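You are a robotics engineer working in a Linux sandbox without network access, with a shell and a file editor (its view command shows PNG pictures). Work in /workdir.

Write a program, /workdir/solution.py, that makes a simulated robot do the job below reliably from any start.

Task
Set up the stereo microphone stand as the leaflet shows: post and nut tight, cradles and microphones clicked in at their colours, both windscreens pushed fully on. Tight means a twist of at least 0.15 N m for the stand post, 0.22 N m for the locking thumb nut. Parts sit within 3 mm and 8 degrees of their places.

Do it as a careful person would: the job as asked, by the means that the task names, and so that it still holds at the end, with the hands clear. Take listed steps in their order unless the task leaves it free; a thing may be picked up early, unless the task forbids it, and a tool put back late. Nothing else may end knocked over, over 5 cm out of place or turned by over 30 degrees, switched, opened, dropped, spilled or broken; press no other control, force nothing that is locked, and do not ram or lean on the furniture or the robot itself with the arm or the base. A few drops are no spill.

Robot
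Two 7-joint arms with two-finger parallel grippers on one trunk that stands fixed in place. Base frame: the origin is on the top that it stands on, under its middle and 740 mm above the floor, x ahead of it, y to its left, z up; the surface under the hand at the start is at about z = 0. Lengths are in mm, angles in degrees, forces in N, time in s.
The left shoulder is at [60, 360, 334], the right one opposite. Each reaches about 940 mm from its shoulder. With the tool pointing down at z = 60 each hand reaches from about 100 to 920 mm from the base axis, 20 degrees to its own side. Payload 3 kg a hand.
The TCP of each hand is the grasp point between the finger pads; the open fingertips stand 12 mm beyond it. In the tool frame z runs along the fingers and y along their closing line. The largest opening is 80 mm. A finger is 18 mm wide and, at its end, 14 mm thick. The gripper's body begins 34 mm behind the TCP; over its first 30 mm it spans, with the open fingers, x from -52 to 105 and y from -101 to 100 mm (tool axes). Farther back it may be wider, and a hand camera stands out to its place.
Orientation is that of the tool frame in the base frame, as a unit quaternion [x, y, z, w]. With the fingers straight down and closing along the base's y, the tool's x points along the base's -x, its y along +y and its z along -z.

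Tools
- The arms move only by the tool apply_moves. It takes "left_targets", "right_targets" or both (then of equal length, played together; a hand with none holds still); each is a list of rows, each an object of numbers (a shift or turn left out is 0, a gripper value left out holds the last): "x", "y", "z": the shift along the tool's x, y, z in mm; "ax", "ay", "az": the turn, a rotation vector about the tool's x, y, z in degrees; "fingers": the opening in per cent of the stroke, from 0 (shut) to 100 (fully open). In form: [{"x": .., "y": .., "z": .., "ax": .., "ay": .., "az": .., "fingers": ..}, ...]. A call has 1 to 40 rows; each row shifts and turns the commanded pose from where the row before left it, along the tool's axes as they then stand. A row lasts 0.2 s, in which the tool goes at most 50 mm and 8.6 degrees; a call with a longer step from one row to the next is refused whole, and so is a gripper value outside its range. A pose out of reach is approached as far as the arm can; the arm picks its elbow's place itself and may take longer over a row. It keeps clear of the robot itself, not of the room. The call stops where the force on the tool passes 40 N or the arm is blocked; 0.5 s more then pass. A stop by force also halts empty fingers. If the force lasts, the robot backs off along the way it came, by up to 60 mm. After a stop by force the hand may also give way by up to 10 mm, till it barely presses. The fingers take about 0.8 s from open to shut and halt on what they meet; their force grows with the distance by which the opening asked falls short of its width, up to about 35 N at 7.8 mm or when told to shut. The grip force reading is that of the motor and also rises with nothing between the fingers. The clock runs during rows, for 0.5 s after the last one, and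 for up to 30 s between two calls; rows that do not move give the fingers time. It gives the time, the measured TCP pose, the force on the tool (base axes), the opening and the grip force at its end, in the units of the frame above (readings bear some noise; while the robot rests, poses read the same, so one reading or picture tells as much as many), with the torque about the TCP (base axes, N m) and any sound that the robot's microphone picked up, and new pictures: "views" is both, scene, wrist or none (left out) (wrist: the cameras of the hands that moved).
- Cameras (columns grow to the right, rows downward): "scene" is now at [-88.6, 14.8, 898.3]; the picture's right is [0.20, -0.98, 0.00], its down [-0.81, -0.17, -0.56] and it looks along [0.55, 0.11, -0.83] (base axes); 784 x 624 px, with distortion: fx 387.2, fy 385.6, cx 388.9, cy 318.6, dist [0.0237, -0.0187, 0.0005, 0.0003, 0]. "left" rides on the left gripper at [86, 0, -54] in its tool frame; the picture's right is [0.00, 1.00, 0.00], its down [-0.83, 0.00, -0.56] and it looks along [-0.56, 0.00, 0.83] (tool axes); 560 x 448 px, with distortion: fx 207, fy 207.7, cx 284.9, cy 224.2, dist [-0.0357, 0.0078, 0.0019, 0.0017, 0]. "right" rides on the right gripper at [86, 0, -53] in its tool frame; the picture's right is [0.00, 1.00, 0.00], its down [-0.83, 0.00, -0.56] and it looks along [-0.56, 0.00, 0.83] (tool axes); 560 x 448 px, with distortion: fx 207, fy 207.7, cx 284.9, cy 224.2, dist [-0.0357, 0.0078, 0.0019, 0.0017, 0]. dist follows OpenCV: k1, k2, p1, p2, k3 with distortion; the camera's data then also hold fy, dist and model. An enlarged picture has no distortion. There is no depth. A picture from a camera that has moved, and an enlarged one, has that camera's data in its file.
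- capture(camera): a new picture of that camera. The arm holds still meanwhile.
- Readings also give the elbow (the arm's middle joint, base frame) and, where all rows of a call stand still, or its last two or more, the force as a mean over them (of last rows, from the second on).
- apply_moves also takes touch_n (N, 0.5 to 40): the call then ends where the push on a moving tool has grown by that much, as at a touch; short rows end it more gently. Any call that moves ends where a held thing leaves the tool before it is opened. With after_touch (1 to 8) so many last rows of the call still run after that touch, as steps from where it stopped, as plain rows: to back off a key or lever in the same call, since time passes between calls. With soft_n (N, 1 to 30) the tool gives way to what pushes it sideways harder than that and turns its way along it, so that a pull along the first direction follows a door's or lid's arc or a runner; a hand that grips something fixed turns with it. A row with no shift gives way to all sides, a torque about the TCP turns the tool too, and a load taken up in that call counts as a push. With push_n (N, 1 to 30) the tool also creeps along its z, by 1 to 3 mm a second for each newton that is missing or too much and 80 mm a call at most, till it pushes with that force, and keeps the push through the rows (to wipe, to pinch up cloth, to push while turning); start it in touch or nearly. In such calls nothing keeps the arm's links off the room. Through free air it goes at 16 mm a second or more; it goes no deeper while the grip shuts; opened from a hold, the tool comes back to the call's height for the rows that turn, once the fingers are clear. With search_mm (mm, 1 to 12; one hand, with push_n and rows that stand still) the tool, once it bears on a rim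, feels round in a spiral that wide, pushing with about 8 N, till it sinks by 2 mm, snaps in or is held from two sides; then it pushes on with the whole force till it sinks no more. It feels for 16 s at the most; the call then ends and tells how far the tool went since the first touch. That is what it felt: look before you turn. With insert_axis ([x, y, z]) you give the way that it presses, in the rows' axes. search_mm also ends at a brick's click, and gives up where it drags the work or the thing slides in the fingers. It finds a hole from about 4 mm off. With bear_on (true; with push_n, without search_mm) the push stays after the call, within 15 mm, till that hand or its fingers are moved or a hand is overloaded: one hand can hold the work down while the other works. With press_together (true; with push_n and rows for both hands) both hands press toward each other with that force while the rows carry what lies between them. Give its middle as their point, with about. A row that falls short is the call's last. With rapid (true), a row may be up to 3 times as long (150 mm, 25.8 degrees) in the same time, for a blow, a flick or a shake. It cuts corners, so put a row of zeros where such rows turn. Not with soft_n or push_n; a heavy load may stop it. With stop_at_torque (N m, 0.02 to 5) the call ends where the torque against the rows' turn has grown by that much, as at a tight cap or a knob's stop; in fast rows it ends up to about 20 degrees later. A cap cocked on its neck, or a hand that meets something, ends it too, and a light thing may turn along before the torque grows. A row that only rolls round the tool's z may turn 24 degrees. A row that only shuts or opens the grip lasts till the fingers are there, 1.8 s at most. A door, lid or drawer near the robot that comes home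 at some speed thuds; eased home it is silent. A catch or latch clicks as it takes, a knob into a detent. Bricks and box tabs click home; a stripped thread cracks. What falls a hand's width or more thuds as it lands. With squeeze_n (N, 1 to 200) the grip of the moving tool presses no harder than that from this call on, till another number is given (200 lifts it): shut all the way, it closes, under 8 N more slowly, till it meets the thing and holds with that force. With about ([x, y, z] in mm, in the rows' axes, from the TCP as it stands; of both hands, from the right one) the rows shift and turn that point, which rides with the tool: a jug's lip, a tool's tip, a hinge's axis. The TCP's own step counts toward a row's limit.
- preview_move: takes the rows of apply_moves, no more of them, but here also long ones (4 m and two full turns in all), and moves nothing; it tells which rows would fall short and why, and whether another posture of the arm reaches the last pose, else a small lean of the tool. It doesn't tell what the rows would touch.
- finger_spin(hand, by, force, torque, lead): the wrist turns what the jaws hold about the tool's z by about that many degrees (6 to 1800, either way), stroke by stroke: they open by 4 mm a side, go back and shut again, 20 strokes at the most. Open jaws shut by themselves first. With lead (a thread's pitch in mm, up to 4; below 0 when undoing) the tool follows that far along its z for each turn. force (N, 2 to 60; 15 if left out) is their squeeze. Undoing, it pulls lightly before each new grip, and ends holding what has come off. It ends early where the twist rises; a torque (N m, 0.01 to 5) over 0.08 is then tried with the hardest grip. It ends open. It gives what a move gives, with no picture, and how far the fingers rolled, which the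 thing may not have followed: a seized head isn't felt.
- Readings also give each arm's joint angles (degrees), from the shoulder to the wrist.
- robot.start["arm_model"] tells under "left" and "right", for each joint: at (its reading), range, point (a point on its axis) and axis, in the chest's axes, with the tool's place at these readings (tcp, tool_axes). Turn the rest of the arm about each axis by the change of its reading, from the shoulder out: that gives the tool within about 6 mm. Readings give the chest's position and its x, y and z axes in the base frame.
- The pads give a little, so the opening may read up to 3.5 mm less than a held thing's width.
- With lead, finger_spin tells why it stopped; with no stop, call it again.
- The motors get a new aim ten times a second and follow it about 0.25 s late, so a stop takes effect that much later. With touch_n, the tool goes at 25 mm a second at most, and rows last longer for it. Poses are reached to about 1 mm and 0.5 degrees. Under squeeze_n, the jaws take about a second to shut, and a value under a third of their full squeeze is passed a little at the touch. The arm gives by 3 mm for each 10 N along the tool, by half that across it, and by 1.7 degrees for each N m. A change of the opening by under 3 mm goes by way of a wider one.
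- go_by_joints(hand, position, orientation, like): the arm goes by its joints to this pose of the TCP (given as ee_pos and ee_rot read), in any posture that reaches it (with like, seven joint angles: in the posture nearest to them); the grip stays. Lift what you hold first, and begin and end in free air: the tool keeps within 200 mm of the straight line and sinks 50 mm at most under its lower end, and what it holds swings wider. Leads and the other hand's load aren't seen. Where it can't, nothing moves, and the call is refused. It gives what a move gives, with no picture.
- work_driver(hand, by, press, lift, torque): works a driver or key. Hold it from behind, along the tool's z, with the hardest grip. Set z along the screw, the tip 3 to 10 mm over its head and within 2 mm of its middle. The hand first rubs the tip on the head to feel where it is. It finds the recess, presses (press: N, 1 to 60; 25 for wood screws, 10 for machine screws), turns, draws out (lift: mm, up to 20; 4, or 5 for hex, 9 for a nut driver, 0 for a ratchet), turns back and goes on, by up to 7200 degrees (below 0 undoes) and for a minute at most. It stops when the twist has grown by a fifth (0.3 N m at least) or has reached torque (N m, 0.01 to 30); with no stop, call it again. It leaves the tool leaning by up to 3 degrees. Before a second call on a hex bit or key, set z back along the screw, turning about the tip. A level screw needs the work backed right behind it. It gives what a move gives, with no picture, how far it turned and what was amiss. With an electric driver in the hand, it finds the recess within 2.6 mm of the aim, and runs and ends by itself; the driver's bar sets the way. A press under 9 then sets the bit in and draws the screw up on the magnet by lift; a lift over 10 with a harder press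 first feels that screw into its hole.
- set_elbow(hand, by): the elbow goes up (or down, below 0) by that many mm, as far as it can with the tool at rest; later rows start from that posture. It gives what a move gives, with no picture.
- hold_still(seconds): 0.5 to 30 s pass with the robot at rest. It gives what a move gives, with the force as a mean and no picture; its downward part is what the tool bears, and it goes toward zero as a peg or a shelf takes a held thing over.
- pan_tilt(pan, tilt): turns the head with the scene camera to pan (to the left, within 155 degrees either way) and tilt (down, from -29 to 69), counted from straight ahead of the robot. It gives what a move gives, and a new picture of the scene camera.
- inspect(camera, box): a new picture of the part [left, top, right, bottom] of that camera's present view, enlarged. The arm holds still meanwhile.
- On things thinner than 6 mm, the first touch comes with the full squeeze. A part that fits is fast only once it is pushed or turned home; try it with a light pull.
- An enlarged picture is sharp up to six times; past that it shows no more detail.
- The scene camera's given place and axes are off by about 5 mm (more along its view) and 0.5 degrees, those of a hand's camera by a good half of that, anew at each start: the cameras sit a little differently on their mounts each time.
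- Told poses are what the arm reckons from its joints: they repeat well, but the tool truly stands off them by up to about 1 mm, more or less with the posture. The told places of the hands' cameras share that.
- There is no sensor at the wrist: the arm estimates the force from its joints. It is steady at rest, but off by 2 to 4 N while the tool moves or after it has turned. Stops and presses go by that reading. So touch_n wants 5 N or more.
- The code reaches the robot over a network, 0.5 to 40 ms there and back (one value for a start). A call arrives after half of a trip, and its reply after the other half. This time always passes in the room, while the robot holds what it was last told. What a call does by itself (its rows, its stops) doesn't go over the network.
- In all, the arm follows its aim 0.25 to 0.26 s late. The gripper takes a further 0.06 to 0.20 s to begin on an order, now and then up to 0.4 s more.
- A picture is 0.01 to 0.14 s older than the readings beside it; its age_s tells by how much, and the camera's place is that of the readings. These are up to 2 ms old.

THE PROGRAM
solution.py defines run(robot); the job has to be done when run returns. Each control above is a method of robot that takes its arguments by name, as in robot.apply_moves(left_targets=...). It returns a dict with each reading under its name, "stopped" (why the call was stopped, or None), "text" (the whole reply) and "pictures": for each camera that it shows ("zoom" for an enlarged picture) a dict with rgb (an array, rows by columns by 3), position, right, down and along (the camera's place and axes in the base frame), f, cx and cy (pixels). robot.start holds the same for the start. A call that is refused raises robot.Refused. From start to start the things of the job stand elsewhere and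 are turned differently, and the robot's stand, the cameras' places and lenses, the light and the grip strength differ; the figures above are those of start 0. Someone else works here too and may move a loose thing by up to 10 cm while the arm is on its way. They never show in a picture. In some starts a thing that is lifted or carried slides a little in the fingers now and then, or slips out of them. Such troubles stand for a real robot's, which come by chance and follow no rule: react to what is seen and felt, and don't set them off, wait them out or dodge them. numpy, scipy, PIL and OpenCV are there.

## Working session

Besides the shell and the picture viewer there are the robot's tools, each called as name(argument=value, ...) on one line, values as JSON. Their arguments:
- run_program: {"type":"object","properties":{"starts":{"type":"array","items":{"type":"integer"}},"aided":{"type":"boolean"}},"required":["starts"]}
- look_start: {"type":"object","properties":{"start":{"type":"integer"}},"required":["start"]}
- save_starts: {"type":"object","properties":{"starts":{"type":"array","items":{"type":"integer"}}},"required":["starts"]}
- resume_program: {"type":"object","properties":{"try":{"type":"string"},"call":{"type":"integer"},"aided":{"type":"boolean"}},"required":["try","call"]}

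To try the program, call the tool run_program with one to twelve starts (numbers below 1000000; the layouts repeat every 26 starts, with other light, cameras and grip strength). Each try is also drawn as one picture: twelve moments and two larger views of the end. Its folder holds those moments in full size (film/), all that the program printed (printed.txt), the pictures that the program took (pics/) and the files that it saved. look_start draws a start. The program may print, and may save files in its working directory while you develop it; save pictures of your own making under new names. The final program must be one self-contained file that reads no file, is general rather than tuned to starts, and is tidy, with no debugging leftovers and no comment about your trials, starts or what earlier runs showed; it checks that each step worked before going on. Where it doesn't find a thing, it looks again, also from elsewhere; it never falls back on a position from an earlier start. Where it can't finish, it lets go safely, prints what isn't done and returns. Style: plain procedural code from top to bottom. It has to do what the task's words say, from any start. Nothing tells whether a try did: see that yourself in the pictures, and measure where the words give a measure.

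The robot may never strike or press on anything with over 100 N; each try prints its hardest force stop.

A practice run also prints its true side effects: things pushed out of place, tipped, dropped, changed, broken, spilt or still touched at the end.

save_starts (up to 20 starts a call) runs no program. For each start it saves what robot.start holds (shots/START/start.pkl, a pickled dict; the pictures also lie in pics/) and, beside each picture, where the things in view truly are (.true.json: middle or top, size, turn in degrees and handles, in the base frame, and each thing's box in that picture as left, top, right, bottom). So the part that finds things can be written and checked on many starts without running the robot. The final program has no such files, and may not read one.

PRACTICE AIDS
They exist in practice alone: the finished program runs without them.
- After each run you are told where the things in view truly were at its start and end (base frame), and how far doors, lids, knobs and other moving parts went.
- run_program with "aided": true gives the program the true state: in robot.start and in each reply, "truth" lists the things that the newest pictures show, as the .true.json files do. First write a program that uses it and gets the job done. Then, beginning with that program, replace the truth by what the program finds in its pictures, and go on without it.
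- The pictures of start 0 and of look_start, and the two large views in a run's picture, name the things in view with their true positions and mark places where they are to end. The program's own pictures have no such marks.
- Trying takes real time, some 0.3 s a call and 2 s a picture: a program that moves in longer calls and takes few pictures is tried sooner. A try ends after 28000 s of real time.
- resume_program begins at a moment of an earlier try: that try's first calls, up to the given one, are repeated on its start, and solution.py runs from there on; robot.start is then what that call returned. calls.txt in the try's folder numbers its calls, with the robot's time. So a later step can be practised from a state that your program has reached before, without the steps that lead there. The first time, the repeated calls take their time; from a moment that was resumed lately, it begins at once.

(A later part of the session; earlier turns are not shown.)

View /workdir/runs/048_start142/film.png

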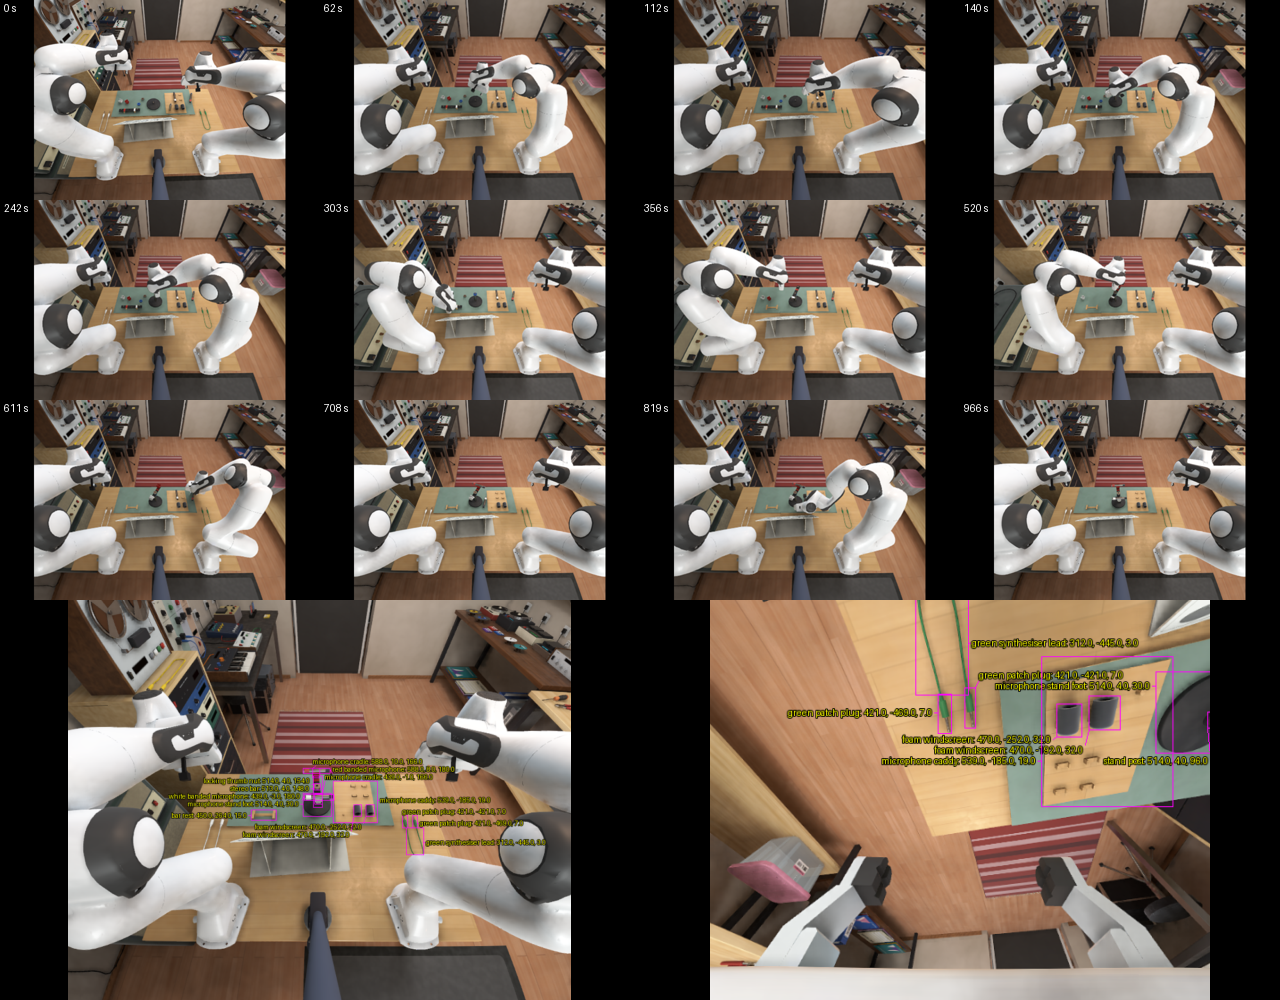

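```bash
cd /workdir && sed -n 41,90p runs/048_start142/log.txt | grep -v "near " | cut -c1-250; grep -n "HAND_BOXES" -A8 src/25_parts.py src/20_shapes.py src/10_geometry.py | head -60; grep -n "heard" runs/048_start142/calls.txt runs/048_start142/trace.txt runs/048_start142/log.txt| cut -c1-300 | tail
```

```text
[33 828s]   close white microphone 1 0.64 [513.  -36.  104.3] z[-0.91 -0.14 -0.39] xb-172.8 d [ 1.8  1.   1.9  0.2 21.4 -0.9] 0.1s
[35 867s]   ! apply_moves ['heard: pop']
[44 877s]   feed 20 -1 -> -1.1 [703.1  98.4  51.1] z[ 0. -0. -1.] xb158.7 [1.2, -4.2, -5.0]
[47 884s]   ! apply_moves ['right hand out of reach, approached as far as the arm can: row 6 (row 6: the arm is stretched; short by 39.0 mm and 0.0 degrees)']
[50 891s]   afresh white microphone [656.  117.2  16.7] z[ 0.93 -0.36  0.01] xb158.7 [0.73, 0.56, 0.5, 0.34] 4.9s
[50 891s]   plan white microphone left 13.6 [618.  132.1  25. ] z[ 0.25 -0.1  -0.96] xb158.6 (40, 20) 1.8s
[53 901s]   ! apply_moves ['heard: snap', 'stopped in row 5 (left hand): the force on the tool passed its limit at 57 N (the readings are from after the stop); the commanded pose is now the measured one']
[53 901s] >>> Setback: the left arm was stopped in row 5 (left hand): the force on the tool passed its limit at 57 N (the readings are from after the stop); the commanded pose is now the measured one.
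[56 907s] ===== white microphone real 1761
[57 907s]   move_stand [513.    5.    8.8] z[0. 0. 1.] xb-25.4
[57 907s]   move_stand [511.6   4.9   8.8] z[0. 0. 1.] xb4.6
[57 907s]   STAND MOVED [511.6   4.9   8.8] z[0. 0. 1.] xb4.6
[62 919s]   afresh white microphone [655.6 117.   17.2] z[ 0.93 -0.36 -0.  ] xb-21.9 [0.74, 0.34, 0.26, 0.2] 3.7s
[62 919s]   plan white microphone left 13.3 [704.8  97.8  24.9] z[-0.24  0.09 -0.97] xb158.6 (40, 20) 1.7s
[64 926s]   plan white microphone left 12.7 [704.9  98.   24.9] z[-0.23  0.09 -0.97] xb158.7 (40, 20) 1.7s
[68 934s]   closed 19.1 [ 0.    0.13 -0.43 -0.06  0.17  0.06] [1.7, 0.6, 0.7]
[75 941s]   close white cradle 2 0.90 [437.8  -0.8 144.8] z[ 0. -0.  1.] xb4.1 d [-0.1  2.7 -2.3  0.   0.  -1.1] 0.2s
[75 941s]   move_stand [511.7   6.2   8.8] z[0. 0. 1.] xb3.5
[76 941s]   close white microphone 1 0.97 [466.5  -0.4 231.8] z[ 0.09 -1.   -0.  ] xb-87.8 d [ 0.7 -0.1  0.9  0.   0.2 -0. ] 0.1s
[87 953s]   ! apply_moves ['heard: snap']
[87 953s]   feed 15 0.5 -> 1.7 [441.9 -55.2 183.3] z[-0.02  0.26 -0.97] xb94.1 [-1.0, 2.0, 4.6]
[93 958s]   close white cradle 2 0.88 [438.4  -0.8 146.9] z[ 0. -0.  1.] xb4.4 d [ 0.7 -0.   2.1  0.   0.   0.2] 0.3s
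[93 958s]   close white microphone 2 0.89 [438.4  -0.9 179.8] z[ 0.08 -1.   -0.01] xb-81.1 d [ 0.4 -0.   0.6  0.6  0.   0.3] 0.5s
[93 958s]   CONFIRM white microphone [ 0.36  0.06 -0.7 ]
[93 958s] >>> The white microphone is on.
src/25_parts.py:215:HAND_BOXES = np.array([((-22, -102, -200), (22, 102, -34)), ((-32, -102, -200), (32, 102, -60)),
src/25_parts.py-216-                       ((-53, -20, -150), (0, 20, -48)), ((0, -25, -150), (108, 25, -50)),
src/25_parts.py-217-                       ((-48, -48, -280), (48, 48, -105))], float)
src/25_parts.py-218-
src/25_parts.py-219-
src/25_parts.py-220-def shape_of(boxes):
src/25_parts.py-221-    return dict(solids=[np.c_[np.vstack([-np.eye(3), np.eye(3)]), np.r_[low, -high]]
src/25_parts.py-222-                        for low, high in boxes])
src/25_parts.py-223-
runs/048_start142/log.txt:42:[35 867s]   ! apply_moves ['heard: pop']
runs/048_start142/log.txt:53:[53 901s]   ! apply_moves ['heard: snap', 'stopped in row 5 (left hand): the force on the tool passed its limit at 57 N (the readings are from after the stop); the commanded pose is now the measured one']
runs/048_start142/log.txt:72:[87 953s]   ! apply_moves ['heard: snap']
```

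```bash
cd /workdir && cat src/80_steps.py; cat dev/exp_142.py; cat dev/tnear.py; cat mk.sh
```

```text
# ------------------------------------------------------- the leaflet's steps

def above(job, hand, name):
    """A tool frame from which the hand's camera has a close view of a part of the stand."""
    P = outline(job, name)
    point = np.r_[middle(SHAPES[name], job.place[name])[:2], P[:, 2].max() + 40]
    T = downward(point, yaw_of(job.aim[hand]))
    handy = norm(job.aim[hand][:3, 3] - point) < 120 and abs(wrist_angle(job, hand, T) + 45) < 152
    return T if handy else downward(point, heading(job, hand, point))


def misfit(job, hand, name):
    """Look how many mm a part of the stand sits off its place; a tilt counts as well."""
    base = SEATS[name][0]
    station = above(job, hand, name)
    if name.endswith(('microphone', 'windscreen')):
        views = close_views(job, hand, np.vstack([outline(job, name), outline(job, base)]), station)
        for part in (base, name):
            job.place[part] = locate(job, views, part, middle(SHAPES[part], job.place[part]))
    else:
        measure(job, hand, name, station[:3, 3] - 55 * UP, station)
    off = inv(seat_of(job, name)) @ job.place[name]
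    return max(norm(off[:3, 3]), angle(off[:3, 2], UP) / 2)


def confirm(job, hand, name):
    off = misfit(job, hand, name)
    if off > IN_PLACE:
        if name not in THREADS and 'windscreen' not in name:
            unseat(job, name)
        raise Setback(f'the {name} sits {off:.1f} mm off its place')


def spin(job, hand, by, torque):
    """Turn what is between the fingers clockwise; tells whether it held this torque."""
    reply = call(job, 'finger_spin', hand=hand, by=by, force=20, torque=torque, lead=PITCH)
    job.aim[hand] = tool(job, hand)
    return 'rose to the torque' in reply['text']


def tighten(job, hand, tight):
    """Run a thread down, then give it a firm last twist."""
    for _ in range(3):
        if spin(job, hand, 900, 1.1 * tight):
            if spin(job, hand, 25, 1.35 * tight) or spin(job, hand, 25, 1.1 * tight):
                return True
    return False


def screw_on(job, hand, name):
    tight, length = THREADS[name]
    _, across, in_line = SHAPES[name]['grips'][0]
    if hand in job.held:
        slide_on(job, hand, name, length, 1.5)
    point, T = (job.place[name] @ in_line)[:3, 3], tool(job, hand)
    if norm((T[:3, 3] - point) * (1, 1, 0.5)) > 2 or angle(T[:3, 2], -UP) > 2.5:
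        let_go(job, hand)
        take_hold(job, hand, name, downward(point, heading(job, hand, point)), across)
    job.place[name] = seat_of(job, name)
    firm = tighten(job, hand, tight)
    back_away(job, hand)
    confirm(job, hand, name)
    if not firm:
        raise Setback(f'the {name} does not get tight')


def lay_on(job, hand, name):
    if hand in job.held:
        slide_on(job, hand, name, 0, 0.8)
        let_go(job, hand)
    confirm(job, hand, name)


def new_clips(job):
    """How many more clips are shut than the finished parts account for."""
    return job.clips - sum(name.endswith(('cradle', 'microphone')) for name in job.done)


def press_home(job, hand, name):
    """Press on top of a cradle or a microphone with the fingertips."""
    T = raised(above(job, hand, name), -28)
    glide(job, hand, raised(T, 20), pace=20, opening=12 * ('cradle' in name), rest=2)
    lean_on(job, hand, T, 8.5)
    play(job, hand, way(job.aim[hand], raised(T, 5), 3))
    glide(job, hand, raised(T, 25), pace=15, opening=STROKE)


def click_cradle(job, hand, name):
    if hand in job.held:
        slide_on(job, hand, name, 0, 2.5)
        let_go(job, hand)
    confirm(job, hand, name)
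    if new_clips(job) < 1:
        press_home(job, hand, name)
    if new_clips(job) < 1:
        unseat(job, name)
        raise Setback(f'the {name} does not click in')


def turn_round(job, hand, name):
    """Draw a cradle off its peg and click it on again the other way round."""
    ways = [(job.place[name] @ turn('z', a) @ grip, across) for a in (0, 180)
            for _, across, grip in SHAPES[name]['grips'] if angle(grip[:3, 2], -UP) < 1]
    T, across = min(ways, key=lambda way: strain(job, hand, way[0]) - way[1]
                    + strain(job, hand, way[0] @ turn('z', 180)))
    take_off(job, hand, name, T, across)
    T = job.aim[hand] @ turn('z', 180)
    glide(job, hand, T, swivel=swivel_to(job, hand, T))
    click_cradle(job, hand, name)
    job.done.add(name)


def click_microphone(job, hand, name):
    """A cradle's clip takes the microphone one way round only, though its ends look alike."""
    for _ in range(3):
        if hand in job.held:
            slide_on(job, hand, name, 0.5, 0)
            let_go(job, hand)
        if new_clips(job) < 1:
            confirm(job, hand, name)
            press_home(job, hand, name)
        if new_clips(job) > 0 and misfit(job, hand, name) < IN_PLACE:
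            return
        P = job.place[name]
        ways = [downward(carry(P, -30 * UP) + 3 * UP, bearing(P[:3, 2]) + a) for a in (0, 180)]
        take_off(job, hand, name, min(ways, key=lambda T: strain(job, hand, T)), 20)
        park(job, hand)
        turn_round(job, OTHER[hand], SEATS[name][0])
        park(job, OTHER[hand])
    raise Setback(f'the {name} does not click in')


def mend_clips(job):
    """Press the clips home again after one was heard to let go."""
    survey(job, 'foot')
    hand = nearest_hand(job, 'foot')
    for name in ('red microphone', 'white microphone'):
        name = name if name in job.stand else SEATS[name][0]
        if name in job.stand and new_clips(job) < 0:
            confirm(job, hand, name)
            press_home(job, hand, name)
    job.clips -= min(0, new_clips(job))


def hold_down(job, hand, name):
    """Keep a microphone in its clip with the shut fingertips, slanting in over its tail."""
    T = job.place[name]
    T = (downward(carry(T, (0, 0, -3)) + 10 * UP, bearing(T[:3, 2])) @ turn('y', -50)
         @ frame((-9, 0, -12)))
    waiting = raised(T @ frame((0, 0, -90)), 30)
    set_fingers(job, hand, 0)
    swing_arm(job, hand, waiting, [10, 0, 10, 130, 80, 60, -140])
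    job.retreat[hand] = [raised(T, 12), waiting]
    glide(job, hand, raised(T, 12), pace=25)
    lean_on(job, hand, T, 7)


def withdraw(job, hand):
    """Take a hand out of close quarters by the way that was noted for it."""
    for T in job.retreat.pop(hand, []):
        glide(job, hand, frame(T[:3, 3], job.aim[hand][:3, :3]), pace=12)


def ease_along(job, hand, T, axis, stops, most, give_way):
    """Step toward T along the axis, through these distances from it, with `most` N at most.

    Gives the distance that is left."""
    settle(job, hand, frame((stops[0] + 2.5) * axis) @ T)
    idle = np.mean([feel(job, hand, frame((stops[0] + d) * axis) @ T) for d in (1.5, 1, 0.5)], 0)
    for stop in stops:
        force = feel(job, hand, frame(stop * axis) @ T) - idle
        sideways = force - (force @ axis) * axis
        if force @ axis > most:
            break
        if give_way and stop < stops[0] - 2 and norm(sideways) > 1.5:
            T = frame(0.3 * unit(sideways)) @ T
    return axis @ (tool(job, hand) - T)[:3, 3]


def slip_over(job, hand, name):
    """Ease the held windscreen onto the microphone's head, far enough for it to stay there."""
    microphone, _, slide = SEATS[name]
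    T = line_up(job, hand, name)
    seat, axis = T @ inv(job.held[hand][1]), job.place[microphone][:3, 2]
    glide(job, hand, frame((slide + 12) * axis + 50 * UP) @ T, pace=25)
    glide(job, hand, frame((slide + 12) * axis) @ T, pace=20)
    job.retreat[hand] = [job.aim[hand]]
    hold_down(job, OTHER[hand], microphone)
    stops = slide - np.r_[np.arange(-1, 3, 0.5), np.arange(3, 21, 1.5)]
    for up, side in ((0, 0), (0, 1), (0, -1), (-1, 0), (1, 0), *product((-1, 1), repeat=2),
                     (-2, 0), (2, 0)):
        look_in_hand(job, hand)
        T = frame(0.9 * (up * UP + side * np.cross(UP, axis))) @ seat @ job.held[hand][1]
        if ease_along(job, hand, T, axis, stops, 3, True) < slide - 12:
            join_stand(job, hand, name)
            set_fingers(job, hand, width(job, hand) + 12)
            return
        play(job, hand, way(job.aim[hand], frame((slide + 5) * axis) @ T, 2))
    raise Setback(f'the {name} does not go on')


def push_home(job, hand, name):
    """Push a windscreen on till it bottoms, with the side of the fingertips."""
    microphone, helper = SEATS[name][0], OTHER[hand]
    seat = seat_of(job, name)
    axis = seat[:3, 2]
    T = (downward(carry(seat, 48 * UP) - 3 * UP, bearing(-axis)) @ turn('y', -6)
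         @ frame((9, 0, -12)))
    behind = frame(30 * axis) @ T
    if helper not in job.retreat:
        travel(job, hand, raised(behind, 60))
        hold_down(job, helper, microphone)
    glide(job, hand, behind, pace=15)
    job.retreat[hand] = [behind, raised(behind, 60)]
    set_fingers(job, hand, 0)
    left = 21
    for most in (4.5, 5.5, 6.5, 7.5):
        stops = np.r_[np.arange(left + 2, 2, -2.5), np.arange(1.5, -3, -0.7)]
        left = ease_along(job, hand, T, axis, stops, most, False)
        if left < 0.3:
            break
    job.place[name] = frame(max(left, 0) * axis) @ seat
    withdraw(job, hand)
    withdraw(job, helper)
    park(job, helper)
    set_fingers(job, hand, STROKE)


def push_windscreen(job, hand, name):
    microphone = SEATS[name][0]
    if hand in job.held:
        slip_over(job, hand, name)
    else:
        measure(job, hand, microphone, job.place[microphone][:3, 3], above(job, hand, name))
    push_home(job, hand, name)
    confirm(job, hand, name)


def try_threads(job):
    """Twist the nut once more, which tries the post as well, after all the pushing on the bar."""
    hand = nearest_hand(job, 'nut')
    _, across, in_line = SHAPES['nut']['grips'][0]
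    survey(job, 'nut')
    T = downward((job.place['nut'] @ in_line)[:3, 3] + 2 * UP, bearing(job.place['bar'][:, 0]) + 12)
    take_hold(job, hand, 'nut', T, across)
    firm = spin(job, hand, 25, 1.1 * THREADS['nut'][0])
    back_away(job, hand)
    if not firm:
        raise Setback('the nut did not hold its twist')


STEPS = [(screw_on, ['post']), (lay_on, ['ring']), (lay_on, ['bar']), (screw_on, ['nut']),
         (click_cradle, ['red cradle', 'white cradle']),
         (click_microphone, ['red microphone', 'white microphone']),
         (push_windscreen, ['first windscreen', 'second windscreen'])]


def fit_part(job, fitting, name):
    survey(job, name)
    if SEATS[name][0] not in job.stand:
        raise Setback(f'the {SEATS[name][0]} has come off')
    hand = nearest_hand(job, name) if name in job.stand else fetch(job, name)
    fitting(job, hand, name)
    job.done.add(name)
    print(f'The {name} is on.')


def clear_hands(job):
    """Leave both hands empty, open and aside."""
    for hand in ('right', 'left'):
        withdraw(job, hand)
    for hand in sorted(SIDE, key=lambda hand: (hand in job.held, SIDE[hand] * job.aim[hand][1, 3])):
        if hand in job.held:
            put_aside(job, hand)
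        park(job, hand)
        set_fingers(job, hand, STROKE)


def attempt(job, action, *arguments):
    """Do something; after a setback, say so and make the hands free. Tells whether it worked."""
    try:
        action(job, *arguments)
        return True
    except Setback as setback:
        print(f'Setback: {setback}.')
    for _ in range(3):
        try:
            clear_hands(job)
            break
        except Setback as setback:
            print(f'Setback: {setback}.')
    return False


def assemble(job):
    """Go through the steps in order, and stop at one that cannot be done; gives what is left."""
    tries = dict.fromkeys([*SEATS, 'clips', 'threads'], 0)
    ready = any(attempt(job, get_ready) for _ in range(4))
    while ready and max(tries.values()) < 7:
        steps = [step for step in STEPS if not job.done.issuperset(step[1])]
        if new_clips(job) < 0:
            tries['clips'] += 1
            attempt(job, mend_clips)
        elif steps:
            fitting, names = steps[0]
            name = min((name for name in names if name not in job.done), key=tries.get)
            tries[name] += not attempt(job, fit_part, fitting, name)
        elif attempt(job, try_threads) and new_clips(job) >= 0:
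            return []
        else:
            tries['threads'] += 2
    return [name for name in SEATS if name not in job.done] or ['last check of threads and clips']


def new_job(robot):
    """All that is known of the robot and of the things."""
    lenses = {camera: told_view(picture) for camera, picture in robot.start['pictures'].items()}
    job = SimpleNamespace(
        robot=robot, readings=dict(robot.start), clips=0, lens=lenses, tone={},
        fix={camera: np.eye(4) for camera in lenses},
        offset={camera: np.zeros(3) for camera in lenses},
        board=None, place={}, stand=[], done=set(), held={}, retreat={}, bad_grips=[],
        misses={name: [] for name in SHAPES})
    job.aim = {hand: tool(job, hand) for hand in SIDE}
    job.mount = {hand: inv(job.aim[hand]) @ lenses[hand]['C'] for hand in SIDE}
    return job


def run(robot):
    job = new_job(robot)
    left = assemble(job)
    attempt(job, clear_hands)
    print('Not done: ' + ', '.join(left) + '.' if left else 'The stand is set up.')


class _Done(BaseException): pass
def run(robot):
    st = _pickle.load(open('/workdir/runs/033_start116/job_0324.pkl', 'rb'))
    robot.start['arm_model'] = st.pop('arm_model')
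    robot.start['pictures'] = {c: robot.capture(camera=c)['pictures'][c] for c in ('scene', 'left', 'right')}
    job = new_job(robot)
    job.offset.update({h: st['offset'][h] for h in SIDE})
    find_bench(job)
    fingers = fingers_shape(STROKE)
    for hand in SIDE:
        T = tool(job, hand)
        tips = [dict(zoom(job, hand, carry(T, lattice((-10, 10), (s * 36, s * 64), (-18, 10))), 0), screens=[]) for s in (-1, 1)]
        shifts = lattice(spread(7, 0.7), spread(7, 0.7), spread(15, 1.4))
        scores = sum(edge_scores(v, fingers, T, -shifts @ v['C'][:3, :3].T, 0.8, 60) for v in tips)
        rough = frame(shifts[scores.argmax()])
        x, _ = adjust(lambda x: [(v, fingers, T, v['C'] @ rough @ twist(x)) for v in tips], (3, 3, 3, 0.3, 0.3, 0.3), (1, 0.7, 0.5, 0.3, 0.2))
        job.fix[hand] = rough @ twist(x)
    F = st['place']['foot'][:3, 3]
    move = frame((522, 35, F[2])) @ turn('z', -25 - bearing(st['place']['bar'][:, 0])) @ frame(-F)
    job.stand, job.done, job.clips = st['stand'], st['done'], st['clips']
    job.place.update({n: move @ st['place'][n] for n in job.stand}); job.place['bar rest'] = st['place']['bar rest']
    view = zoom(job, 'scene', outline(job, 'foot'), 60)
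    _, S = find_near(view, SHAPES['foot'], job.place['foot'], 25)
    job.fix['scene'] = swing(*carry(inv(job.lens['scene']['C']), [S[:3, 3], job.place['foot'][:3, 3]]))
    find_bench(job)
    for _ in range(3):
        if attempt(job, fit_part, click_microphone, 'white microphone'): break
    attempt(job, clear_hands)
import sys,pickle,glob,importlib.util,time,collections
import numpy as np
from multiprocessing import Pool
def load(p):
    sp=importlib.util.spec_from_file_location('m',p); m=importlib.util.module_from_spec(sp); sp.loader.exec_module(m); return m
def job_at(m,run,name):
    n=[int(l[1:].split()[0]) for l in open(f'runs/{run}/log.txt') if '===== '+name in l][0]
    st=pickle.load(open(f'runs/{run}/job_{n:04d}.pkl','rb')); am=st.pop('arm_model')
    job=m.SimpleNamespace(robot=m.SimpleNamespace(start={'arm_model':am}),**st)
    for h in m.SIDE: job.aim[h]=m.aside(job,h)
    return job
def one(a):
    p,name,N=a; m=load(p); rng=np.random.default_rng(1); out=[]; t0=time.time(); tm=0
    for run in ('033_start116','033_start110','033_start113'):
        job=job_at(m,run,name); sh=m.SHAPES[name]; k=0; F=job.place['foot'][:3,3]
        while k<N:
            up=sh['ups'][rng.integers(len(sh['ups']))]; yaw=rng.uniform(0,360); r=rng.uniform(80,135)
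            b=rng.uniform(20,160)*(-1 if name.endswith(('phone','screen')) else 1)
            if 'phone' in name and k==0 and run=='033_start116': r,b,yaw=95,-98,None
            R=m.turn('z',yaw)@m.swing(up,m.UP) if yaw is not None else m.swing(m.UP,m.unit(np.array([-.97,.24,0])))
            q=F+r*m.turn('z',b)[:3,0]
            T=m.frame(q-m.middle(sh,R))@R; P=m.carry(T,sh['cloud']); T=m.raised(T,(m.ground(job,P)-P[:,2]).max())
            if m.norm((P-F)[:,:2],axis=1).min()<70: continue
            if m.KDTree(m.obstacles(job,name)).query(m.carry(T,sh['cloud'][P[:,2]>P[:,2].min()+6]))[0].min()<1.5: continue
            job.place[name]=T; k+=1; t=time.process_time()
            c=min(m.plan_grip(job,h,name,T)[0] for h in m.SIDE); tm=max(tm,time.process_time()-t)
            out.append('%.0f'%c if c<1e9 else 'NONE(r%.0f b%.0f z%.0f/%.0f)'%(r,b,m.bearing(T[:3,2]),m.angle(T[:3,2],m.UP)))
    return f'{p[-6:-3]} {name} {sum("NONE" in o for o in out)}/{len(out)} tmax {tm:.0f}: '+' '.join(out)
if __name__=='__main__':
    with Pool(2) as P:
        for l in P.imap(one,eval(sys.argv[1])): print(l,flush=True)
#!/bin/bash
cd /workdir
if [ "$1" = final ]; then cat src/*.py > solution.py; else cat src/*.py dev/hooks.py $1 > solution.py; fi
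python3 -c "import solution" && wc -l solution.py
```

View /workdir/runs/048_start142/fit_0033_close_white_microphone.jpg

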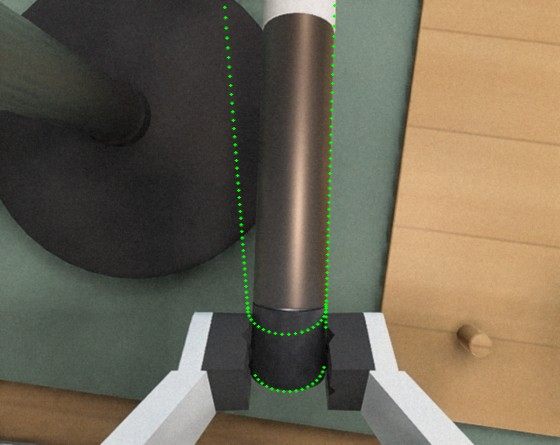

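```bash
cd /workdir && sed -n 1,215p src/25_parts.py; cat dev/hooks.py | head -120
```

```text
# --------------------------------------------------------------- the parts
# Each has its own axis along z. It looks the same after a turn by `period` about that
# axis, and `ups` are its directions that can point up when it lies loose, likeliest first.
# A grip is a cost, the width between the fingers and the tool's frame in the part's frame.

def grips(across, z, pitches, cost=0.0, spin=0):
    return [(cost, across, frame(UP * z) @ turn('z', spin) @ turn('y', 180 + pitch))
            for pitch in pitches]


def righting_grips(across, upper, waist, lower, spin=0):
    """Grips for a fallen part: to stand it up, to turn it as it lies, to get it off its head."""
    return (grips(across, upper, [-38], 2, spin) + grips(across, waist, (-90, 90), 2, spin)
            + grips(across, waist, (-115, -65, 65, 115), 40, spin)
            + grips(across, lower, (-128, 180), 2, spin))


def askew_grips(shape):
    """Grips for a tight spot: they come in askew, and the part turns true as the fingers shut."""
    return [(cost + 120 + abs(yaw) + abs(roll), across + abs(yaw) / 2.5 + abs(roll) / 5,
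             G @ turn('z', yaw) @ turn('x', roll) @ frame(abs(roll) / 4 * UP))
            for cost, across, G in shape['grips']
            for yaw, roll in product((-25, 0, 25), (-14, 0, 14)) if yaw or roll]


def add_telltale(shape, waist, *radii):
    """Mark the circles on its lower end that tell a part from itself turned over at its waist."""
    shape['over'] = frame(2 * waist * UP) @ turn('x', 180)
    shape['telltale'] = new_shape()
    add_circles(shape['telltale'], 48, *[(r, 0) for r in radii])


def foot_shape():
    s = new_shape(period=0, ups=[UP])
    add_circles(s, 48, (4, 42), (5, 30.6), (13, 30), (13, 24), (69.8, 9.8), (69.8, 2))
    add_solid(s, circles(20, (4, 42), (4, 38)))
    add_cylinder(s, 5, 30.6, 40.5, 10)
    add_cylinder(s, 13, 24, 30, 6)
    add_solid(s, circles(32, (69.8, 0), (69.8, 10), (13, 24)))
    s['skin'] = [('dark', circles(12, (62, 12.5), (35, 19)))]
    return s


def post_shape():
    s = new_shape(period=0, ups=[UP, SIDEWAYS])
    add_circles(s, 48, (4, 114), (11.5, 89.8), (11.5, 0.1))
    add_solid(s, circles(20, (4, 114), (4, 110)))
    add_cylinder(s, 5, 90, 111.8, 16)
    add_cylinder(s, 11.55, 0, 89.8, 40)
    add_telltale(s, 45, 6.15)
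    s['skin'] = [('metal', circles(8, (2, 114), (8.5, 90), (12, 60), (12, 30)))]
    s['grips'] = grips(23, 84, [0]) + grips(23, 78, [40], 2) + righting_grips(23, 79, 50, 9)
    for z in (6, 20, 35, 65, 82):
        s['grips'] += grips(23, z, (-115, -90, -65, 65, 90, 115), 40 + abs(z - 50))
    return s


def ring_shape():
    s = new_shape(period=0, ups=[UP, SIDEWAYS])
    add_circles(s, 48, (16, 9), (16, 0), (5.4, 9), (5.4, 0))
    add_cylinder(s, 16, 0, 9, 6)
    s['skin'] = [('blue', circles(12, (9, 9), (13, 9), (16, 4.5), (11, 0)))]
    s['grips'] = (grips(32, 14, [0]) + grips(32, 15, (-30, -15, 15, 30, 45), 2)
                  + righting_grips(32, 12, 4.5, -4))
    return s


def bar_shape():
    s = new_shape(period=360, ups=[UP])
    add_box(s, (-100, 100), (-14, 14), (0, 8), 3)
    add_circles(s, 32, (5.7, 8))
    for end in (-1, 1):
        add_box(s, (end * 70.15, end * 79.85), (-4.85, 4.85), (8, 20), 1.5)
        for x in (40, 56):
            add_line(s, (end * x, -14, 8), (end * x, 14, 8), 12)
    s['skin'] = [('red', lattice((45, 51), (-8, 0, 8), 8)),
                 ('white', lattice((-45, -51), (-8, 0, 8), 8))]
    s['grips'] = [(cost, across, frame((x, 0, 0)) @ G) for x in (0, -25, 25) for spin in (0, 180)
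                  for cost, across, G in grips(28, 13.5, [0], abs(x) * 4, spin)]
    return s


def nut_shape():
    s = new_shape(period=0, ups=[UP, SIDEWAYS, OVER])
    add_circles(s, 48, (16, 16), (16, 5), (5.3, 16))
    add_cylinder(s, 16, 5, 16, 6)
    add_solid(s, circles(20, (7.5, 0), (7.5, 5)))
    add_telltale(s, 10.5, 6.15, 7.5)
    s['skin'] = [('metal', circles(12, (9, 16), (13, 16), (16, 10.5), (13, 5)))]
    s['grips'] = (grips(31.5, 15, [0]) + grips(31.5, 17, (-30, 30, 45), 4)
                  + righting_grips(31.5, 15, 10.5, 0.5))
    return s


def cradle_shape(colour):
    s = new_shape(period=180, ups=[UP, SIDEWAYS, (0, 1, 0), (0, 0.94, 0.34), OVER])
    add_box(s, (-10.9, 10.9), (-10.9, 10.9), (0, 14.2), 3)
    add_solid(s, lattice((-13.5, 13.5), (-16, 16), (14.2, 22.2)))
    add_rectangle(s, 13.5, 16, 14.2, 10)
    for side in (-1, 1):
        add_solid(s, lattice((side * 12, side * 13.5), (-16, 16), (22.2, 38)))
        add_line(s, (side * 13.5, -16, 38), (side * 13.5, 16, 38), 14)
        add_line(s, (-5, side * 16, 22.2), (5, side * 16, 22.2), 6)
        for y in (-16, 16):
            add_line(s, (side * 13.5, y, 14.2), (side * 13.5, y, 38), 10)
    s['skin'] = [(colour, np.vstack([lattice((-13.5, 13.5), (-11, 0, 11), (19, 33)),
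                                     lattice((-7, 7), (-11, 0, 11), (14.2, 22.3)),
                                     lattice((-8, 0, 8), (-16, 16), 18)]))]
    s['grips'] = (grips(27, 28, spread(45, 15), spin=90) + righting_grips(27, 28, 24, 22, spin=90)
                  + grips(32, 23, (0, 40), 4) + righting_grips(32, 21, 18, 15))
    return s


def microphone_shape(colour):
    s = new_shape(period=0, ups=[SIDEWAYS])
    add_circles(s, 40, *[(10, z) for z in (-60, -52, -30, 45.5, 64)])
    add_cylinder(s, 10, -60, 64, 60)
    s['skin'] = [(colour, circles(12, (10, -46), (10, -36))),
                 ('grey', circles(12, (10, 51), (10, 58)))]
    ways = grips(20, 54, (-60, -45, -35), 15) + grips(20, -50, (120, 135, 145), 15)
    for z in (-52, -47, -40, -34, -29, -14, 0, 14, 29, 34, 40, 47, 52):
        ways += grips(20, z, (-105, -90, -75, 75, 90, 105), abs(z) / 8)
    s['grips'] = [(cost, across, G @ frame((0, 0, -3))) for cost, across, G in ways]
    return s


def windscreen_shape():
    s = new_shape(period=0, ups=[SIDEWAYS, UP, OVER])
    add_circles(s, 48, (17.9, 0), (12.3, 0), (16.9, 43.8))
    add_cylinder(s, 17.9, 0, 38, 24)
    add_solid(s, circles(20, (18, 38), (16.9, 43.8), (8, 48)))
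    add_telltale(s, 22, 12.3)
    s['skin'] = [('dark', circles(12, (15, 0), (18, 6), (18, 21), (18, 36), (7, 48)))]
    s['grips'] = [(cost, across, G @ frame((0, 0, -5)))
                  for cost, across, G in grips(36, 26, (-128, -90, 52, 75, 90, 130))]
    return s


def caddy_shape():
    s = new_shape(period=360, ups=[UP])
    add_rectangle(s, 129.5, 99.5, 5, 60)
    for x, y in product((25, 85), (-4, -64)):
        add_box(s, (x - 5, x + 5), (y - 13.5, y + 13.5), (5, 12), 5)
        for wall in (y - 12.5, y + 12.5):
            add_solid(s, lattice((x - 5, x + 5), (wall - 1.5, wall + 1.5), (12, 19)))
    add_solid(s, circles(12, (5, 5), (5, 17)) + (-90, 60, 0))
    s['skin'] = [('wood', lattice((-122, 122), (-92, -30, 30, 92), 5))]
    return s


def rest_shape():
    s = new_shape(period=180, ups=[UP])
    add_box(s, (-44, 44), (-9, 9), (0, 3), 5)
    for end in (-1, 1):
        add_box(s, (end * 44, end * 56), (-25, 25), (0, REST_HEIGHT), 3)
    s['skin'] = [('wood', lattice((-50, 50), (-20, 20), REST_HEIGHT))]
    return s


SHAPES = {'foot': foot_shape(), 'post': post_shape(), 'ring': ring_shape(), 'bar': bar_shape(),
          'nut': nut_shape(), 'red cradle': cradle_shape('red'),
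          'white cradle': cradle_shape('white'), 'red microphone': microphone_shape('red'),
          'white microphone': microphone_shape('white'), 'first windscreen': windscreen_shape(),
          'second windscreen': windscreen_shape(), 'caddy': caddy_shape(), 'bar rest': rest_shape()}
HOLDERS = {'caddy', 'bar rest'}

# For each part: what it sits on, its frame there, and how far it slides on to get there.
IN_CRADLE = frame((0, -0.7, 32.5), [[0, -1, 0], [0, 0, -1], [1, 0, 0]])
SEATS = {'post': ('foot', frame(UP * 30), 12), 'ring': ('post', frame(UP * 90), 24),
         'bar': ('post', frame(UP * 99), 15), 'nut': ('post', frame(UP * 107), 7),
         'red cradle': ('bar', frame((75, 0, 9)), 11),
         'white cradle': ('bar', frame((-75, 0, 9)), 11),
         'red microphone': ('red cradle', IN_CRADLE, 13),
         'white microphone': ('white cradle', IN_CRADLE, 13),
         'first windscreen': ('red microphone', frame(UP * 32), 32),
         'second windscreen': ('white microphone', frame(UP * 32), 32)}

# How far each part of the stand is likely to be shifted and turned from where it is expected.
FREEDOM = {'foot': (3, 3, 0.3, 0, 0, 0), 'post': (3, 3, 2, 0, 0, 0), 'ring': (2, 2, 2, 0, 0, 0),
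           'bar': (3, 3, 1, 0.1, 0.1, 3), 'nut': (3, 3, 2, 0, 0, 0),
           'cradle': (3, 3, 1, 0.2, 0.2, 3), 'microphone': (3, 3, 1, 0.9, 0.9, 3),
           'windscreen': (5, 5, 1, 0.9, 0.9, 2)}

# For each thread: the twist that counts as tight (N m), and its length. The pitch is common.
THREADS = {'post': (0.15, 4.8), 'nut': (0.22, 6.2)}
PITCH = 1.5


def fingers_shape(opening):
    """The fingers' edges in the tool's frame."""
    s = new_shape()
    for side in (-1, 1):
        for a, b, n in (((-8.8, 0.5, -5.6), (-8.8, 7.5, -5.6), 10),
                        ((8.8, 0.5, -5.6), (8.8, 7.5, -5.6), 10),
                        ((-8.8, 8.49, -5.6), (8.8, 8.49, -5.6), 16),
                        ((8.8, 9.45, -6), (8.8, 9.45, 8), 16),
                        ((8.8, 14.31, -6), (8.8, 14.31, 8), 16),
                        ((-8.8, -0.08, -5.6), (-4.5, -0.08, -5.6), 6),
                        ((-9, 11.33, -10), (-10.2, 17.87, -20), 14),
                        ((9, 10.56, -10), (10.2, 15.94, -20), 14),
                        ((9, 18.31, -10), (10.2, 23.41, -20), 14)):
            add_line(s, *(np.array([a, b]) + (0, opening / 2, 0)) * (1, side, 1), n)
    return s


def finger_boxes(opening):
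    """The room that the fingers need as they come in, as pairs of corners in the tool's frame."""
    boxes = np.array([((-9, 0, -37), (9, 14.5, 12)), ((-9.5, 8, -37), (9.5, 20, -8)),
                      ((-10, 9, -37), (10, 22.5, -13)),
                      ((-11, 10, -37), (11, 27.5, -18))]) + (0, opening / 2, 0)
    return np.sort(np.vstack([boxes, boxes * (1, -1, 1)]), axis=1)


# The same for the gripper's body, its back, its camera and the wrist.
HAND_BOXES = np.array([((-22, -102, -200), (22, 102, -34)), ((-32, -102, -200), (32, 102, -60)),


# ======== DEV HOOKS
import time as _time, pickle as _pickle, json as _json, os as _os, traceback as _tb
np.set_printoptions(suppress=True, linewidth=200, precision=2)
_D = dict(n=0, clock=0.0, truth={}, pic=0, t0=_time.time(), job=None)
_OPT = _json.load(open('/workdir/dev/opt.json'))
def _log(*a):
    with open('log.txt', 'a') as f: print(f"[{_D['n']} {_D['clock']:.0f}s]", *a, file=f)
def _p(T):
    if T is None: return 'None'
    return f"{T[:3,3].round(1)} z{T[:3,2].round(2)} xb{bearing(T[:3,0]):.1f}"
def _name(shape):
    return next((n for n, s in SHAPES.items() if s is shape), '?')
def _draw(tag, views, shape, T, T0=None):
    ims = []
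    for v in views:
        im = v['rgb'][:, :, ::-1].copy()
        for X, col in ((T0, (0, 0, 255)), (T, (0, 255, 0))):
            if X is not None:
                P, _ = edges_seen(v, shape, X, v['C'])
                for q in project(v, carry(X, P)):
                    cv2.circle(im, tuple(np.round(q * 16).astype(int).tolist()), 16, col, -1, cv2.LINE_AA, 4)
        ims.append(im)
    H = max(i.shape[0] for i in ims)
    cv2.imwrite(f"fit_{_D['n']:04d}_{tag.replace(' ', '_')}.jpg", np.hstack([np.pad(i, ((0, H - i.shape[0]), (0, 0), (0, 0))) for i in ims]), [1, 90])
def _wrap(name, after=None, before=None):
    f = globals()[name]
    def g(*a, **k):
        s = before(*a, **k) if before else None
        t = _time.process_time()
        r = f(*a, **k)
        _D['dt'] = _time.process_time() - t; _D['s'] = s
        try:
            if after: after(r, *a, **k)
        except Exception as e: _log('HOOK', name, repr(e))
        return r
    globals()[name] = g
def _a_call(r, job, control, **k):
    assert _time.time() - _D['t0'] < _OPT.get('limit', 5000), 'dev time limit'
    _D['n'] += 1; _D['clock'] = r.get('clock', _D['clock'])
    if r.get('pictures'): _D.setdefault('seen', []).append(r.get('truth') or [])
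    extra = [l for l in r['text'].split('\n') if l and not l.startswith(('clock', 'left_', 'right_', 'chest', 'head pan', 'left joints', 'right joints', 'stops so far'))]
    if extra and control not in ('inspect', 'capture', 'pan_tilt'): _log('  !', control, extra)
    with open('trace.txt', 'a') as f:
        for h in SIDE:
            if h + '_targets' in k or k.get('hand') == h:
                R = job.readings
                print(_D['n'], f"{_D['clock']:.1f}", control[:6], h[0], np.array(R[h + '_ee_pos']), f"yaw {yaw_of(tool(job, h)):.1f} lean {angle(tool(job, h)[:3, 2], -UP):.1f}", 'F', np.array(R[h + '_contact_force']), 'w', R[h + '_gripper_width'], R[h + '_grasp_force'], 'j', np.array(R[h + '_joint angles']).round(), 'e', np.array(R[h + '_elbow']).round(), file=f)
_wrap('call', _a_call)
def _a_near(r, view, shape, T, reach):
    if norm(view['C'][:3, 3] - T[:3, 3]) < 600 or r[0] < 0.65:
        _log('  near', _name(shape), f'{r[0]:.2f}', _p(r[1]), 'moved', (middle(shape, r[1]) - middle(shape, T)).round(1))
        _draw('near ' + _name(shape), [view], shape, r[1])
_wrap('find_near', _a_near)
_wrap('find_anywhere', lambda r, view, shape, up, spots: _D.setdefault('any', []).extend(round(float(s), 2) for s, T in r))
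def _a_afresh(r, job, views, name, *a, **k):
    if 'any' in _D: _log('  afresh', name, _p(r), sorted(_D.pop('any', []))[::-1][:5], f"{_D['dt']:.1f}s")
_wrap('look_for', _a_afresh)
def _a_close(r, views, shape, T, axes, reach, give):
    _log('  close', _name(shape), len(views), f'{r[1]:.2f}', _p(r[0]), 'd', untwist(inv(axes) @ r[0] @ inv(T) @ axes).round(1), f"{_D['dt']:.1f}s")
    _draw('close ' + _name(shape), views, shape, r[0])
    if _OPT.get('dump'): _pickle.dump(([{k: x for k, x in v.items() if isinstance(k, str) and k != 'screens'} | dict(screens=[(_name(s) if _name(s) != '?' else s, b) for s, b in v['screens']]) for v in views], _name(shape), T, axes, reach, give), open(f"close_{_D['n']:04d}.pkl", 'wb'))
_wrap('find_close_up', _a_close)
_wrap('find_bench', lambda r, job: _log('bench', _p(job.board), 'caddy', _p(job.place['caddy']), job.tone))
_wrap('calibrate', lambda r, job, hand: _log('calibrate', hand, r, untwist(job.fix[hand])))
_wrap('get_ready', lambda r, job: _log('ready', job.offset, untwist(job.fix['scene'])))
_wrap('plan_grip', lambda r, job, hand, name, place: _tb.extract_stack()[-3].name == 'pick_up' and _log('  plan', name, hand, f'{r[0]:.1f}', _p(r[1]), r[2:], f"{_D['dt']:.1f}s"))
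_wrap('close_on', lambda r, job, hand, T, across: _log('  closed', width(job, hand), untwist(inv(T) @ tool(job, hand)), job.readings[hand + '_contact_force']))
_wrap('feed', lambda r, job, hand, T, start, end, **k: _log('  feed', start, end, f'-> {r:.1f}', _p(T), job.readings[hand + '_contact_force']))
_wrap('lean_on', lambda r, job, hand, T, force: _log('  lean', force, (tool(job, hand) - T)[:3, 3], job.readings[hand + '_contact_force']))
_wrap('ease_along', lambda r, job, hand, T, axis, *a, **k: _log('  eased', f'{r:.1f}', (tool(job, hand) - T)[:3, 3] - r * axis, job.readings[hand + '_contact_force']))
_wrap('misfit', lambda r, job, hand, name: _log('  CONFIRM', name, (inv(seat_of(job, name)) @ job.place[name])[:3, 3]))
_wrap('move_stand', lambda r, job, move: _log('  move_stand', _p(job.place['foot'])))
def _yaws(job, camera='scene'):
    if 'truth' in job.robot.start:
        seen = list({(t['name'], str(t.get('centre'))): t for l in _D['seen'][-3:] for t in l}.values())
        old = _D.setdefault('old', []); new = [t for t in seen if 'yaw' in t and 'tilt' in t and not any(o['name'] == t['name'] and norm(np.subtract(o['centre'], t['centre'])) < 1.8 and abs(wrap(o['yaw'] - t['yaw'])) < 2.5 for o in old[-60:])]
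        _log('  TRUE', ' '.join(f"{t['name'].split()[-1][:4]}{np.array(t['centre']).astype(int).tolist()}/{t['yaw']:.0f}/{t['tilt']}".replace(' ', '') for t in new)); old += new
_wrap('head_views', lambda r, job: _yaws(job))
_wrap('follow_stand', lambda r, job: _log('  STAND MOVED', _p(job.place['foot'])) if norm(_D['s'] - job.place['foot']) > 0 else 0, lambda job: job.place['foot'])
def _b_fit(job, fitting, name):
    _log('=====', name, f"real {_time.time() - _D['t0']:.0f}")
    _pickle.dump({k: v for k, v in vars(job).items() if k != 'robot'} | dict(arm_model=job.robot.start['arm_model'], lens={c: {k: x for k, x in v.items() if isinstance(k, str)} for c, v in job.lens.items()}), open(f"job_{_D['n']:04d}.pkl", 'wb'))
_wrap('fit_part', before=_b_fit)
_print = print
def print(*a, **k):
    if 'file' not in k: _log('>>>', *a)
    _print(*a, **k)
_run = run
def run(robot):
    if robot.start['clock'] > 0:
        state = _pickle.load(open(_OPT['resume'], 'rb'))
        _D['n'] = int(_OPT['resume'][-8:-4])
        robot.start['arm_model'] = state.pop('arm_model')
        if 'done' not in state: state.update(done=set(state['stand'][1:]), misses={name: [] for name in SHAPES})
        globals()['new_job'] = lambda robot: SimpleNamespace(robot=robot, **state)
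        globals()['get_ready'] = lambda job: None
    try:
        _run(robot)
    except Exception:
        _log(_tb.format_exc()); _print('CRASH', _tb.format_exc()[-120:])
    _print('calls', _D['n'], 'clock', _D['clock'], 'real', round(_time.time() - _D['t0']), 'cpu', round(_time.process_time()))
def _true(job, *names):
    r = call(job, 'capture', camera='scene')
    _log('TRUE', [(t['name'], t['centre'], t['yaw'], t['tilt']) for t in r.get('truth', []) if any(n in t['name'] for n in names)])
```

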